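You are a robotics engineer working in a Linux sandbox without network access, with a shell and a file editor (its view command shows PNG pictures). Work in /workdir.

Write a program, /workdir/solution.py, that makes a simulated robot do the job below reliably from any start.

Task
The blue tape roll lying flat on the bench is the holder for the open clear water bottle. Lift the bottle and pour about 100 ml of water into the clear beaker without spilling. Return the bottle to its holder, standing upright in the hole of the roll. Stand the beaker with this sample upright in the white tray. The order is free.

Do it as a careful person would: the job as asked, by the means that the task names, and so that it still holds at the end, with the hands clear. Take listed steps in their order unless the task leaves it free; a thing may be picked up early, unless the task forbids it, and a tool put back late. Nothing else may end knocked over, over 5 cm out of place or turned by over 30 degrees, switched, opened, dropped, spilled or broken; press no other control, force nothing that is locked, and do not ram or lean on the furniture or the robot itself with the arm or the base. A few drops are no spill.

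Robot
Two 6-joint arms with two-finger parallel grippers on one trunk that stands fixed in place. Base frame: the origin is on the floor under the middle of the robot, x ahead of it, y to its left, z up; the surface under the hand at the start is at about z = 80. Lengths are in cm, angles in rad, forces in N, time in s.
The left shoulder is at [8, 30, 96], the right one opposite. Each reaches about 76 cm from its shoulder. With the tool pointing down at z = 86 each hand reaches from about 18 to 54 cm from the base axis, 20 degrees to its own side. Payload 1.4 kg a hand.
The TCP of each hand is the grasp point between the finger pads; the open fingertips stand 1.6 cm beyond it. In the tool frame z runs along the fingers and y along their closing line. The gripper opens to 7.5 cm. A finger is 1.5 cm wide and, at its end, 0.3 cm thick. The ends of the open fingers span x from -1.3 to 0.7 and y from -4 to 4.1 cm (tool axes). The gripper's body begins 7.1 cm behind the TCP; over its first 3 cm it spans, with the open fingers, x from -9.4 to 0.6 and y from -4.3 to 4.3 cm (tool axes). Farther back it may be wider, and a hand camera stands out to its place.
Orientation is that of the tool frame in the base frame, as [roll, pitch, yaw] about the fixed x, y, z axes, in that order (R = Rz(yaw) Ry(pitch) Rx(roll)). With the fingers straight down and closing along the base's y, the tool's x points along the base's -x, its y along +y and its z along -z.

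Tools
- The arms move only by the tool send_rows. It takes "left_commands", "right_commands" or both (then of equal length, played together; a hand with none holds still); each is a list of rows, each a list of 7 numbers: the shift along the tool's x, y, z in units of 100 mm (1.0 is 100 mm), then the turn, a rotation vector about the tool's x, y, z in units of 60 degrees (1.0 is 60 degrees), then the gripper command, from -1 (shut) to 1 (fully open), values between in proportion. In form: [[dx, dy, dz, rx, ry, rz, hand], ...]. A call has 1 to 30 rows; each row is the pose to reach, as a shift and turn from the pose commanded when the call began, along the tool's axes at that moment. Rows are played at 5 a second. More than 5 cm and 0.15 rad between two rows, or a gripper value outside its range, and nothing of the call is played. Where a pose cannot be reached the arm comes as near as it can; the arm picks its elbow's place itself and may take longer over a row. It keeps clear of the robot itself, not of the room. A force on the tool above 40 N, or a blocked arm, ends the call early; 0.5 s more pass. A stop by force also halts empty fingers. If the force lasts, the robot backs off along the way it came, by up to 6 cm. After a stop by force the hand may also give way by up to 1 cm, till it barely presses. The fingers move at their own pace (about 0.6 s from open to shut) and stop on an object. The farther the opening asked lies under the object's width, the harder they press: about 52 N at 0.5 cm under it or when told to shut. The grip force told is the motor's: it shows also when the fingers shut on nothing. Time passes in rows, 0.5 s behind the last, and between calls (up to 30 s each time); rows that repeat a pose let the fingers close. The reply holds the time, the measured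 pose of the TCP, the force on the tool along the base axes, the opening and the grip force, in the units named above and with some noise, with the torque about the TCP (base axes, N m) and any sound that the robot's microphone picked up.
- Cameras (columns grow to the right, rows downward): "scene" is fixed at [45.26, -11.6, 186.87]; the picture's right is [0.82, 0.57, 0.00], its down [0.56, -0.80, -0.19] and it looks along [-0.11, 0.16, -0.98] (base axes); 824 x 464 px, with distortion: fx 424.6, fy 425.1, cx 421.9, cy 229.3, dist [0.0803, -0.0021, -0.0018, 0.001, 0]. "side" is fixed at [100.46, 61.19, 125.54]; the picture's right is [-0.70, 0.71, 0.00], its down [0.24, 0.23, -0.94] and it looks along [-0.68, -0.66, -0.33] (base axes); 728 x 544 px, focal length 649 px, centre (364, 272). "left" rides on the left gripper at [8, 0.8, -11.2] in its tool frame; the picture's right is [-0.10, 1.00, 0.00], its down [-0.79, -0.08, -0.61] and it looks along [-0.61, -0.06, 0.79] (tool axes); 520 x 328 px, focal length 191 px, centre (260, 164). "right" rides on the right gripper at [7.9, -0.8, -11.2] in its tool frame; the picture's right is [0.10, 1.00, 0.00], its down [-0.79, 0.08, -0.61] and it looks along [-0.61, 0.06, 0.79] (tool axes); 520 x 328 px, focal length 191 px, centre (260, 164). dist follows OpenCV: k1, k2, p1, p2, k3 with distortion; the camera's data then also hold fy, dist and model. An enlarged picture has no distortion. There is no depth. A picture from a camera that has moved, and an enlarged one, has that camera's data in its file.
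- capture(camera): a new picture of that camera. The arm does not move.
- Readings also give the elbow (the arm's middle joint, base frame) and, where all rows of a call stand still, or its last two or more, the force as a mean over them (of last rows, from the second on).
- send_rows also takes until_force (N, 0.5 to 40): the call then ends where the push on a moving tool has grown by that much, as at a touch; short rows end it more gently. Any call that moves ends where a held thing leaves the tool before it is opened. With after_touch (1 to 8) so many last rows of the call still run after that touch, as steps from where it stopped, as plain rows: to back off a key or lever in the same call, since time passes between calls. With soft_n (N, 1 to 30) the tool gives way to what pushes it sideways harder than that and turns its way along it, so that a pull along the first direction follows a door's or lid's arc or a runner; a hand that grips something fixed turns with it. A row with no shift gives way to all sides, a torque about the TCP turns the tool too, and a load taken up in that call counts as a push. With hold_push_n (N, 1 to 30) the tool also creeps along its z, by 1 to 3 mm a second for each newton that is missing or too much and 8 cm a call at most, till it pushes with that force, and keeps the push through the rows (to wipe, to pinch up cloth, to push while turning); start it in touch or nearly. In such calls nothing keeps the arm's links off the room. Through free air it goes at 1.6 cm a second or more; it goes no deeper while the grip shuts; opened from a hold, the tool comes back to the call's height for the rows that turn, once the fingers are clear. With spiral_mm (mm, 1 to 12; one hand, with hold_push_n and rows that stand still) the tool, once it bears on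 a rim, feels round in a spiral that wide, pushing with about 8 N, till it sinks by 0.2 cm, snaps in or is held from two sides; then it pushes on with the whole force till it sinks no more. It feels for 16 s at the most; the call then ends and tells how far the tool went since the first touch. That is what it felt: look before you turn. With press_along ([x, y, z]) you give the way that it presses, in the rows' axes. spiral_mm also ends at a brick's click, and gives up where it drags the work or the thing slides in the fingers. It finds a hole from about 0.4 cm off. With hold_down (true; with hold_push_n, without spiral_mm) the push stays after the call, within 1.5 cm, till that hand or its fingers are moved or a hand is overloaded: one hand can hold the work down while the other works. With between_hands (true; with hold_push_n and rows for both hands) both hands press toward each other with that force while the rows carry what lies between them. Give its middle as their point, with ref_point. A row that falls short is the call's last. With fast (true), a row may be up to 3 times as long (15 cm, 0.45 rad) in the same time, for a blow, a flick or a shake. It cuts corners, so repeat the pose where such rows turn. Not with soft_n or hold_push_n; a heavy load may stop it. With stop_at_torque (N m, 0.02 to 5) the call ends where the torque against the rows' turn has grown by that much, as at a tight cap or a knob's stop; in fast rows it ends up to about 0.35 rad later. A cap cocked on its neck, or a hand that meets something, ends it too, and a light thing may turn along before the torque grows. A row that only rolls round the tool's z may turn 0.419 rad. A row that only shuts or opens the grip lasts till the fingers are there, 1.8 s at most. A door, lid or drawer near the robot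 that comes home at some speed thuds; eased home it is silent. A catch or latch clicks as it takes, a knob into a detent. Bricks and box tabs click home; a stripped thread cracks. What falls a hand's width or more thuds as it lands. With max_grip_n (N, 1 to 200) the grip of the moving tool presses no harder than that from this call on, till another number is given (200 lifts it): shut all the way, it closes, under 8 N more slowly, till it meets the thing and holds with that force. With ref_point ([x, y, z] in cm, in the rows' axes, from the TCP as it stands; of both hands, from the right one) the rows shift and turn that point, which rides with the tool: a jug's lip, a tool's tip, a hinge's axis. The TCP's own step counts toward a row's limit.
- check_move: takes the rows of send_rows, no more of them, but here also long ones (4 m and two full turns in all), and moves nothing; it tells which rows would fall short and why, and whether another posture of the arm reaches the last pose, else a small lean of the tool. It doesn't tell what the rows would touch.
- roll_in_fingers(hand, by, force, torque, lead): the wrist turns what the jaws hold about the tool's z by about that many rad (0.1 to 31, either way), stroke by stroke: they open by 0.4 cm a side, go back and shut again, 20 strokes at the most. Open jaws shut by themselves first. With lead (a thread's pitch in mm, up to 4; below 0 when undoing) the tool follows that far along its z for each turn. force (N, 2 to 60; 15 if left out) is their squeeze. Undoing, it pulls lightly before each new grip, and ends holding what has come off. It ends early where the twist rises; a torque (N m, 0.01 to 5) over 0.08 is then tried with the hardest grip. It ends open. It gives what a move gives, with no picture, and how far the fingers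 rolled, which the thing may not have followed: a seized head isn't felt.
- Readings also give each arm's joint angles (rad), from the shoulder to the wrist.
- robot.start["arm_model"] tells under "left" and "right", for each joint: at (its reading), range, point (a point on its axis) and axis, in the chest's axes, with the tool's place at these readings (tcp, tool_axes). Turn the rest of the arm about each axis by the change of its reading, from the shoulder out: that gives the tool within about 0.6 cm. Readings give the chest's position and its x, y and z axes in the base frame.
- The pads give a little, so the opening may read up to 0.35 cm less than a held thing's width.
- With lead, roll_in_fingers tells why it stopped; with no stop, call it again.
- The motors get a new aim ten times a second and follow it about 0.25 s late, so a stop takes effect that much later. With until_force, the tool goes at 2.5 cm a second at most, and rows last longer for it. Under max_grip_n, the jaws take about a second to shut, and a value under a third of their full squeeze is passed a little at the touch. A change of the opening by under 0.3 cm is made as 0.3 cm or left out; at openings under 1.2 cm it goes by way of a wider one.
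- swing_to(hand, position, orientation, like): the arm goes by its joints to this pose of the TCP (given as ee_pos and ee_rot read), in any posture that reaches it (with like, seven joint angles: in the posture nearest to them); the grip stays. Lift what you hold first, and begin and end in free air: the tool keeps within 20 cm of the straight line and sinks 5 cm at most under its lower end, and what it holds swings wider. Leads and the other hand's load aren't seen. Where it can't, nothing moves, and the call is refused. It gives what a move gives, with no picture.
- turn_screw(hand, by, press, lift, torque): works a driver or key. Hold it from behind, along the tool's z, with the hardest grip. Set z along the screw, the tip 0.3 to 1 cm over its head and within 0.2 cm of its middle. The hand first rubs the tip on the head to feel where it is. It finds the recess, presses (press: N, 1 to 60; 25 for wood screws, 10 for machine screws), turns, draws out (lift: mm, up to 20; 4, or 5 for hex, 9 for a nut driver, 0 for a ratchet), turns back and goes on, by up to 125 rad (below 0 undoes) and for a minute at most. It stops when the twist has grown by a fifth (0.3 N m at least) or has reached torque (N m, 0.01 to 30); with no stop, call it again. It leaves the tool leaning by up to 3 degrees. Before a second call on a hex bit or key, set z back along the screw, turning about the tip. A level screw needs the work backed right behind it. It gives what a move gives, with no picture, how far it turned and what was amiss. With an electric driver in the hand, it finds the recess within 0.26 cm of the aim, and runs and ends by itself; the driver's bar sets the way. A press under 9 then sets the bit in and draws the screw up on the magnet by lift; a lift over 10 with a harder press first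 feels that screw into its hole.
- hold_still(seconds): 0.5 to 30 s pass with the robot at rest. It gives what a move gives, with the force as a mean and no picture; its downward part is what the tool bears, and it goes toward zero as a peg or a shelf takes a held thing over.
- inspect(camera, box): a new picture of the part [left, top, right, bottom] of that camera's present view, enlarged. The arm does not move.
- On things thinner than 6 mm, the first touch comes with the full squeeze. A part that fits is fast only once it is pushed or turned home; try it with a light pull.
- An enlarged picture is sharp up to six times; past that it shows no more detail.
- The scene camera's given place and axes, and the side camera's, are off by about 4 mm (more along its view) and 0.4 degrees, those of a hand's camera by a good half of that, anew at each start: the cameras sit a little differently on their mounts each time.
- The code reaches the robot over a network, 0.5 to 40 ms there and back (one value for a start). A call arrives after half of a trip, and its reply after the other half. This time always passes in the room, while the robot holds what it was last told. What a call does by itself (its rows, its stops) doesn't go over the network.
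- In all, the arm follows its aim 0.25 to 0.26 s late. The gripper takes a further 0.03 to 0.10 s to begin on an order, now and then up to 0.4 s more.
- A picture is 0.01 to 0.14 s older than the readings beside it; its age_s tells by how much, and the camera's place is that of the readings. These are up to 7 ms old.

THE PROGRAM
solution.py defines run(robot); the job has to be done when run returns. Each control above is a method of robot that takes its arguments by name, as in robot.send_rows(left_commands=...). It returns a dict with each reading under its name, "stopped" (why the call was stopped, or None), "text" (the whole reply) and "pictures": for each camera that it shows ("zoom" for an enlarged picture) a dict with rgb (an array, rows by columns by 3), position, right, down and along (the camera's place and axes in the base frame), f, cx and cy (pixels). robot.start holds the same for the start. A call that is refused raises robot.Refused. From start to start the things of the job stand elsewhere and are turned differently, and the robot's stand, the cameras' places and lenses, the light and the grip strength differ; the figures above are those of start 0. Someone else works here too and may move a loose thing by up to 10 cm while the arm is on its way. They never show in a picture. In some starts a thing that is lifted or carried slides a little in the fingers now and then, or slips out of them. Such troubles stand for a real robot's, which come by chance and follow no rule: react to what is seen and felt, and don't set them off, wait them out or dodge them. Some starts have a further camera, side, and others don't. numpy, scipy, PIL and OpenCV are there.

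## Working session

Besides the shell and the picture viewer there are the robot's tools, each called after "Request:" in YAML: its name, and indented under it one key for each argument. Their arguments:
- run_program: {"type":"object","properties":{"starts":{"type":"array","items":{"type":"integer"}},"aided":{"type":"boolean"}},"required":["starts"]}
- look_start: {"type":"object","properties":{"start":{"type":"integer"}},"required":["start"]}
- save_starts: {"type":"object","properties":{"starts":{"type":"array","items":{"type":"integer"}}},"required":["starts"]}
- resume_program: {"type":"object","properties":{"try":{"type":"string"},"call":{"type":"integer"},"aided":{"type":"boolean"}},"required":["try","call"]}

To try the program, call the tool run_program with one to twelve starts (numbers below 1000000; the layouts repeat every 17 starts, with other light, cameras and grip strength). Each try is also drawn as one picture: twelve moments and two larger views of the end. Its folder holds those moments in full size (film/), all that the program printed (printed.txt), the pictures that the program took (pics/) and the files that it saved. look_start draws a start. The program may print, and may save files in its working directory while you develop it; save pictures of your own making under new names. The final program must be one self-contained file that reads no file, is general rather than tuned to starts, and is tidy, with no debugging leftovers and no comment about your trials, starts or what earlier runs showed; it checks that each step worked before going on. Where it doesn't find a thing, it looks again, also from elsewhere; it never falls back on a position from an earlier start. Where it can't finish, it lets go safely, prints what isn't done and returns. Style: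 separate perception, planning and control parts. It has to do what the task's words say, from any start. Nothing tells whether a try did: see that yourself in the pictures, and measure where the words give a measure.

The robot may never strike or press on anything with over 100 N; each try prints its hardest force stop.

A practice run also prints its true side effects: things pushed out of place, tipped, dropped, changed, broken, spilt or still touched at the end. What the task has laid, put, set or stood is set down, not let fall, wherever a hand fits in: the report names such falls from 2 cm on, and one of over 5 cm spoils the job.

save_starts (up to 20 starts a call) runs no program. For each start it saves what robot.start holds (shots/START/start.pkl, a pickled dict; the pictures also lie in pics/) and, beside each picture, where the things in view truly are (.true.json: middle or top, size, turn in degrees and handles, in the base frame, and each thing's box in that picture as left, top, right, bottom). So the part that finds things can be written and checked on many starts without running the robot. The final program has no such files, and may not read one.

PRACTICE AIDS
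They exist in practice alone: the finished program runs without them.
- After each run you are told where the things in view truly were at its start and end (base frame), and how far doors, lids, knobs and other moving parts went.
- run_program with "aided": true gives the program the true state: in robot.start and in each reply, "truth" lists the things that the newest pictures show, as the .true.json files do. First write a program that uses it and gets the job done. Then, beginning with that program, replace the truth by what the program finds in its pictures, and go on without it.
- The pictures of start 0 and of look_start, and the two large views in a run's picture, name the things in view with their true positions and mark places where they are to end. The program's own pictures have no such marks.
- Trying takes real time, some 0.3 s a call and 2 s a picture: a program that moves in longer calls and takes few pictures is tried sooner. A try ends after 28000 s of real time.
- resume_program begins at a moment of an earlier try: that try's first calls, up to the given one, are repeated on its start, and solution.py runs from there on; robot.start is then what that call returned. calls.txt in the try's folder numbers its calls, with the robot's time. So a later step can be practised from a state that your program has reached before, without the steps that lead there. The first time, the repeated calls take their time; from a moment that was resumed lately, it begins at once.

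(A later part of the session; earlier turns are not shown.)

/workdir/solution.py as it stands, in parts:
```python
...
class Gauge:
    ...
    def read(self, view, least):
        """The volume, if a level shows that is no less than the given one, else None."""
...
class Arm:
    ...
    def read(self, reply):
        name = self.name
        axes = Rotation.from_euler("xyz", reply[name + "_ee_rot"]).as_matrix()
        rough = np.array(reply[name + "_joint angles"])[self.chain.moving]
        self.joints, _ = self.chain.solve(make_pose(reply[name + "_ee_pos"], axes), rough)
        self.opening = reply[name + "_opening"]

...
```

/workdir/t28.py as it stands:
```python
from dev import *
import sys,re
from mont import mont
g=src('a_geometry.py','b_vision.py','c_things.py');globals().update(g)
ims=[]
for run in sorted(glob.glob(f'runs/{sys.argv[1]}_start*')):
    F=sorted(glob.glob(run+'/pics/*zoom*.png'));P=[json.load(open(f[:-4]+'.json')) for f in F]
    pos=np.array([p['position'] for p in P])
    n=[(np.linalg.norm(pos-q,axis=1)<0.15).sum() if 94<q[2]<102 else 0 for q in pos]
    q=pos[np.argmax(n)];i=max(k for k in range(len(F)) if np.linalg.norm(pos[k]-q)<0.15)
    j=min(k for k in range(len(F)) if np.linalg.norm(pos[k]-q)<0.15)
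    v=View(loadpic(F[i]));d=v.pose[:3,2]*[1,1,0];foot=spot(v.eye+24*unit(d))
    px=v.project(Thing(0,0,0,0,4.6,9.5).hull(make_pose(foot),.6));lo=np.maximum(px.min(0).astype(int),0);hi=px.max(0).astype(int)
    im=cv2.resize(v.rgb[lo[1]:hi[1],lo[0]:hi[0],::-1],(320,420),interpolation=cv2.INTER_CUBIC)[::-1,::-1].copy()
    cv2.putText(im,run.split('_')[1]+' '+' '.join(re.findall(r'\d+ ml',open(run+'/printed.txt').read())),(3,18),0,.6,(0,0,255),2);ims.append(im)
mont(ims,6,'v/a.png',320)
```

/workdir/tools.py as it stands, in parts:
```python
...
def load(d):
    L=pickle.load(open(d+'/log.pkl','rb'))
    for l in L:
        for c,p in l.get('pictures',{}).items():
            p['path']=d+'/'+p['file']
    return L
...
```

```bash
cd /workdir && python3 t28.py 023; cmp solution.py runs/023_start2006/solution.py && cmp solution.py runs/022_start102/solution.py && echo same; grep -c . runs/02[23]_start*/printed.txt | grep -v ":1$"
```

```text
same
runs/022_start103/printed.txt:4
runs/022_start109/printed.txt:2
runs/022_start110/printed.txt:2
runs/022_start111/printed.txt:2
runs/022_start112/printed.txt:2
runs/023_start114/printed.txt:2
runs/023_start2000/printed.txt:2
runs/023_start2001/printed.txt:3
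runs/023_start2003/printed.txt:2
```

View /workdir/v/a.png

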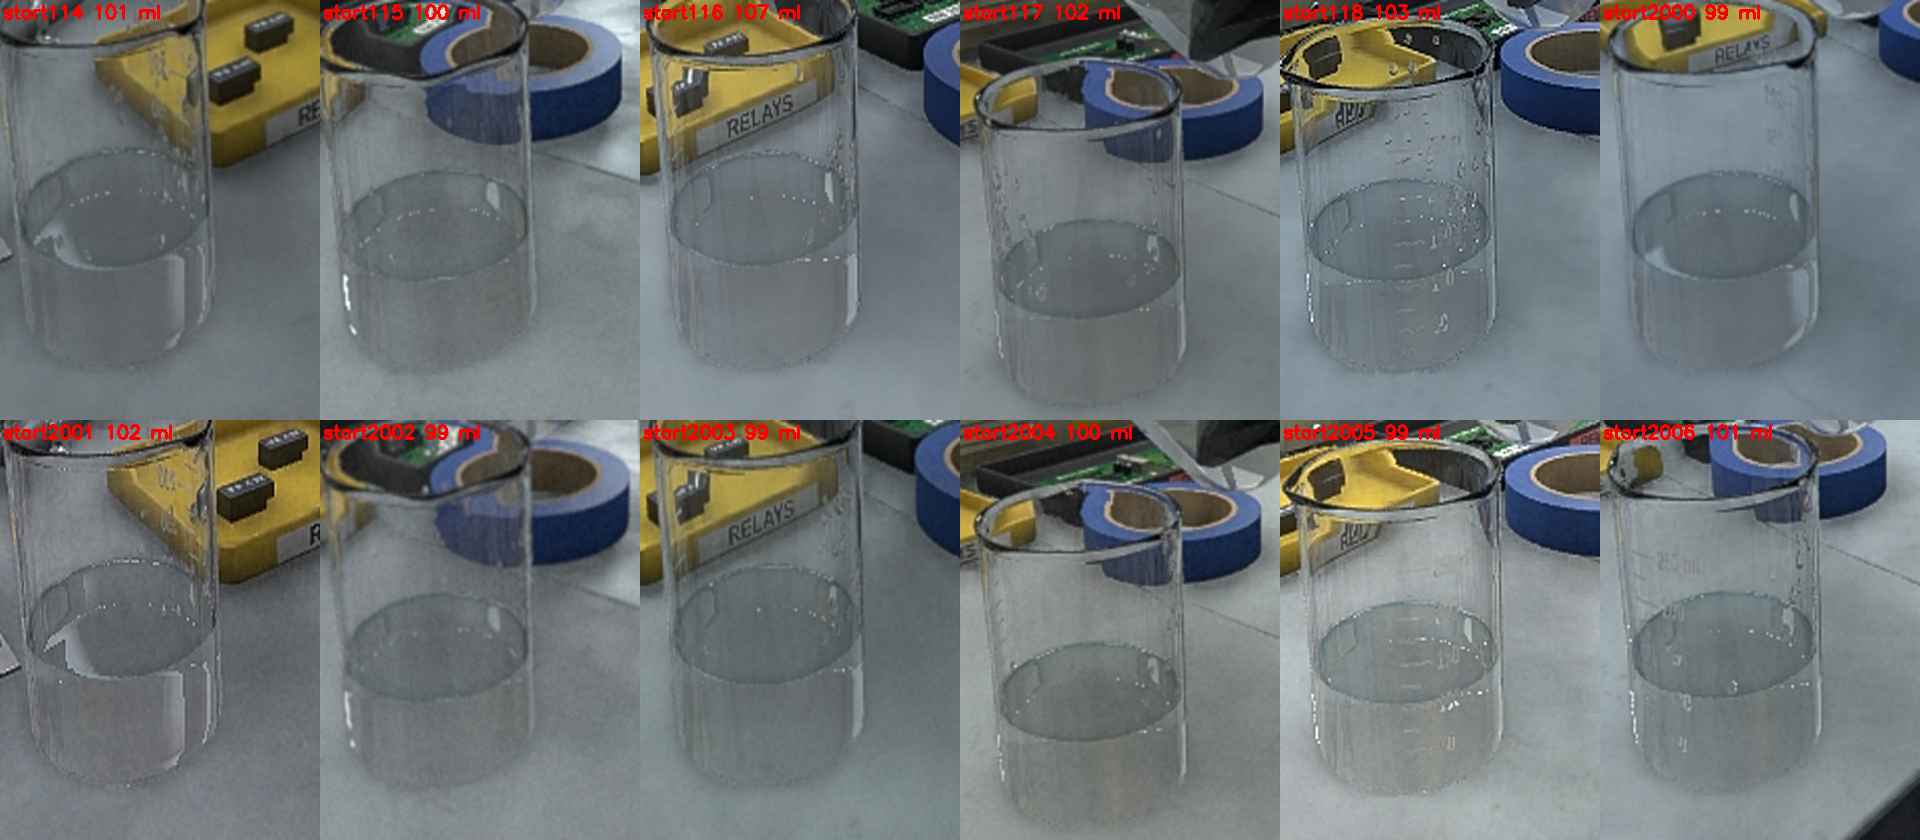

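```bash
cd /workdir && python3 - <<'EOF'
import json,glob,numpy as np,os
for r in ('022_start103','022_start109','022_start110','022_start111','023_start114','023_start2000','023_start2003'):
    F=sorted(f for f in glob.glob(f'runs/{r}/pics/*.json') if not os.path.basename(f).startswith('000'))
    P=[json.load(open(f)) for f in F]
    seq=[('S' if 'scene' in f else None if p['position'][2]>150 else np.round(p['position'],1)) for f,p in zip(F,P)]
    seq=[s for s in seq if s is not None]
    idx=[i for i,s in enumerate(seq) if isinstance(s,str) and 0<i<len(seq)-1]
    print(r)
    for i in idx: print('   before survey:',[s if isinstance(s,str) else s.tolist() for s in seq[max(0,i-4):i]])
EOF
grep -n -i "trial\|debug\|start [0-9]\|open(\|pickle\|truth" solution.py; python3 - <<'EOF'
import ast,re
s=open('/workdir/solution.py').read();t=ast.parse(s)
names=[n.name for n in ast.walk(t) if isinstance(n,(ast.FunctionDef,ast.ClassDef))]+[x.id for n in t.body if isinstance(n,ast.Assign) for tg in n.targets for x in ast.walk(tg) if isinstance(x,ast.Name)]
print('unused:',[n for n in names if len(re.findall(r'\b'+n+r'\b',s))<2])
EOF
```

```text
022_start103
   before survey: ['S', [30.6, 11.9, 109.6]]
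   before survey: ['S', [30.6, 11.9, 109.6], 'S']
   before survey: [[32.4, 5.4, 87.0], [34.1, 3.9, 87.0], [36.6, 1.6, 89.0], [36.6, 1.6, 91.1]]
   before survey: [[34.0, 3.5, 86.9], [36.8, 0.6, 89.7], [36.2, 1.2, 90.5], [36.3, 1.2, 93.7]]
022_start109
   before survey: [[40.5, -24.7, 84.0], [42.8, -24.3, 84.1], [42.7, -24.2, 84.1], [46.8, -23.4, 86.1]]
022_start110
   before survey: [[20.7, 14.2, 88.9], [22.9, 13.4, 86.8], [25.1, 12.9, 86.6], [29.1, 11.6, 89.2]]
022_start111
   before survey: [[36.6, 17.4, 86.7], [36.6, 17.1, 86.8], [39.4, 14.5, 88.6], [39.0, 14.6, 90.5]]
023_start114
   before survey: [[31.6, -24.1, 83.9], [35.8, -23.2, 86.0], [35.6, -23.2, 88.0], [35.6, -23.2, 91.1]]
   before survey: [[33.2, 16.8, 89.2], [35.1, 15.9, 87.2], [37.1, 14.8, 87.3], [40.5, 12.7, 89.5]]
023_start2000
   before survey: [[32.7, -21.7, 86.2], [35.3, -21.2, 83.8], [37.3, -20.6, 83.8], [42.3, -19.2, 86.8]]
023_start2003
   before survey: [[30.0, -21.0, 84.3], [31.9, -20.3, 84.2], [35.8, -19.1, 86.2], [35.7, -19.2, 88.3]]
unused: ['run']
```

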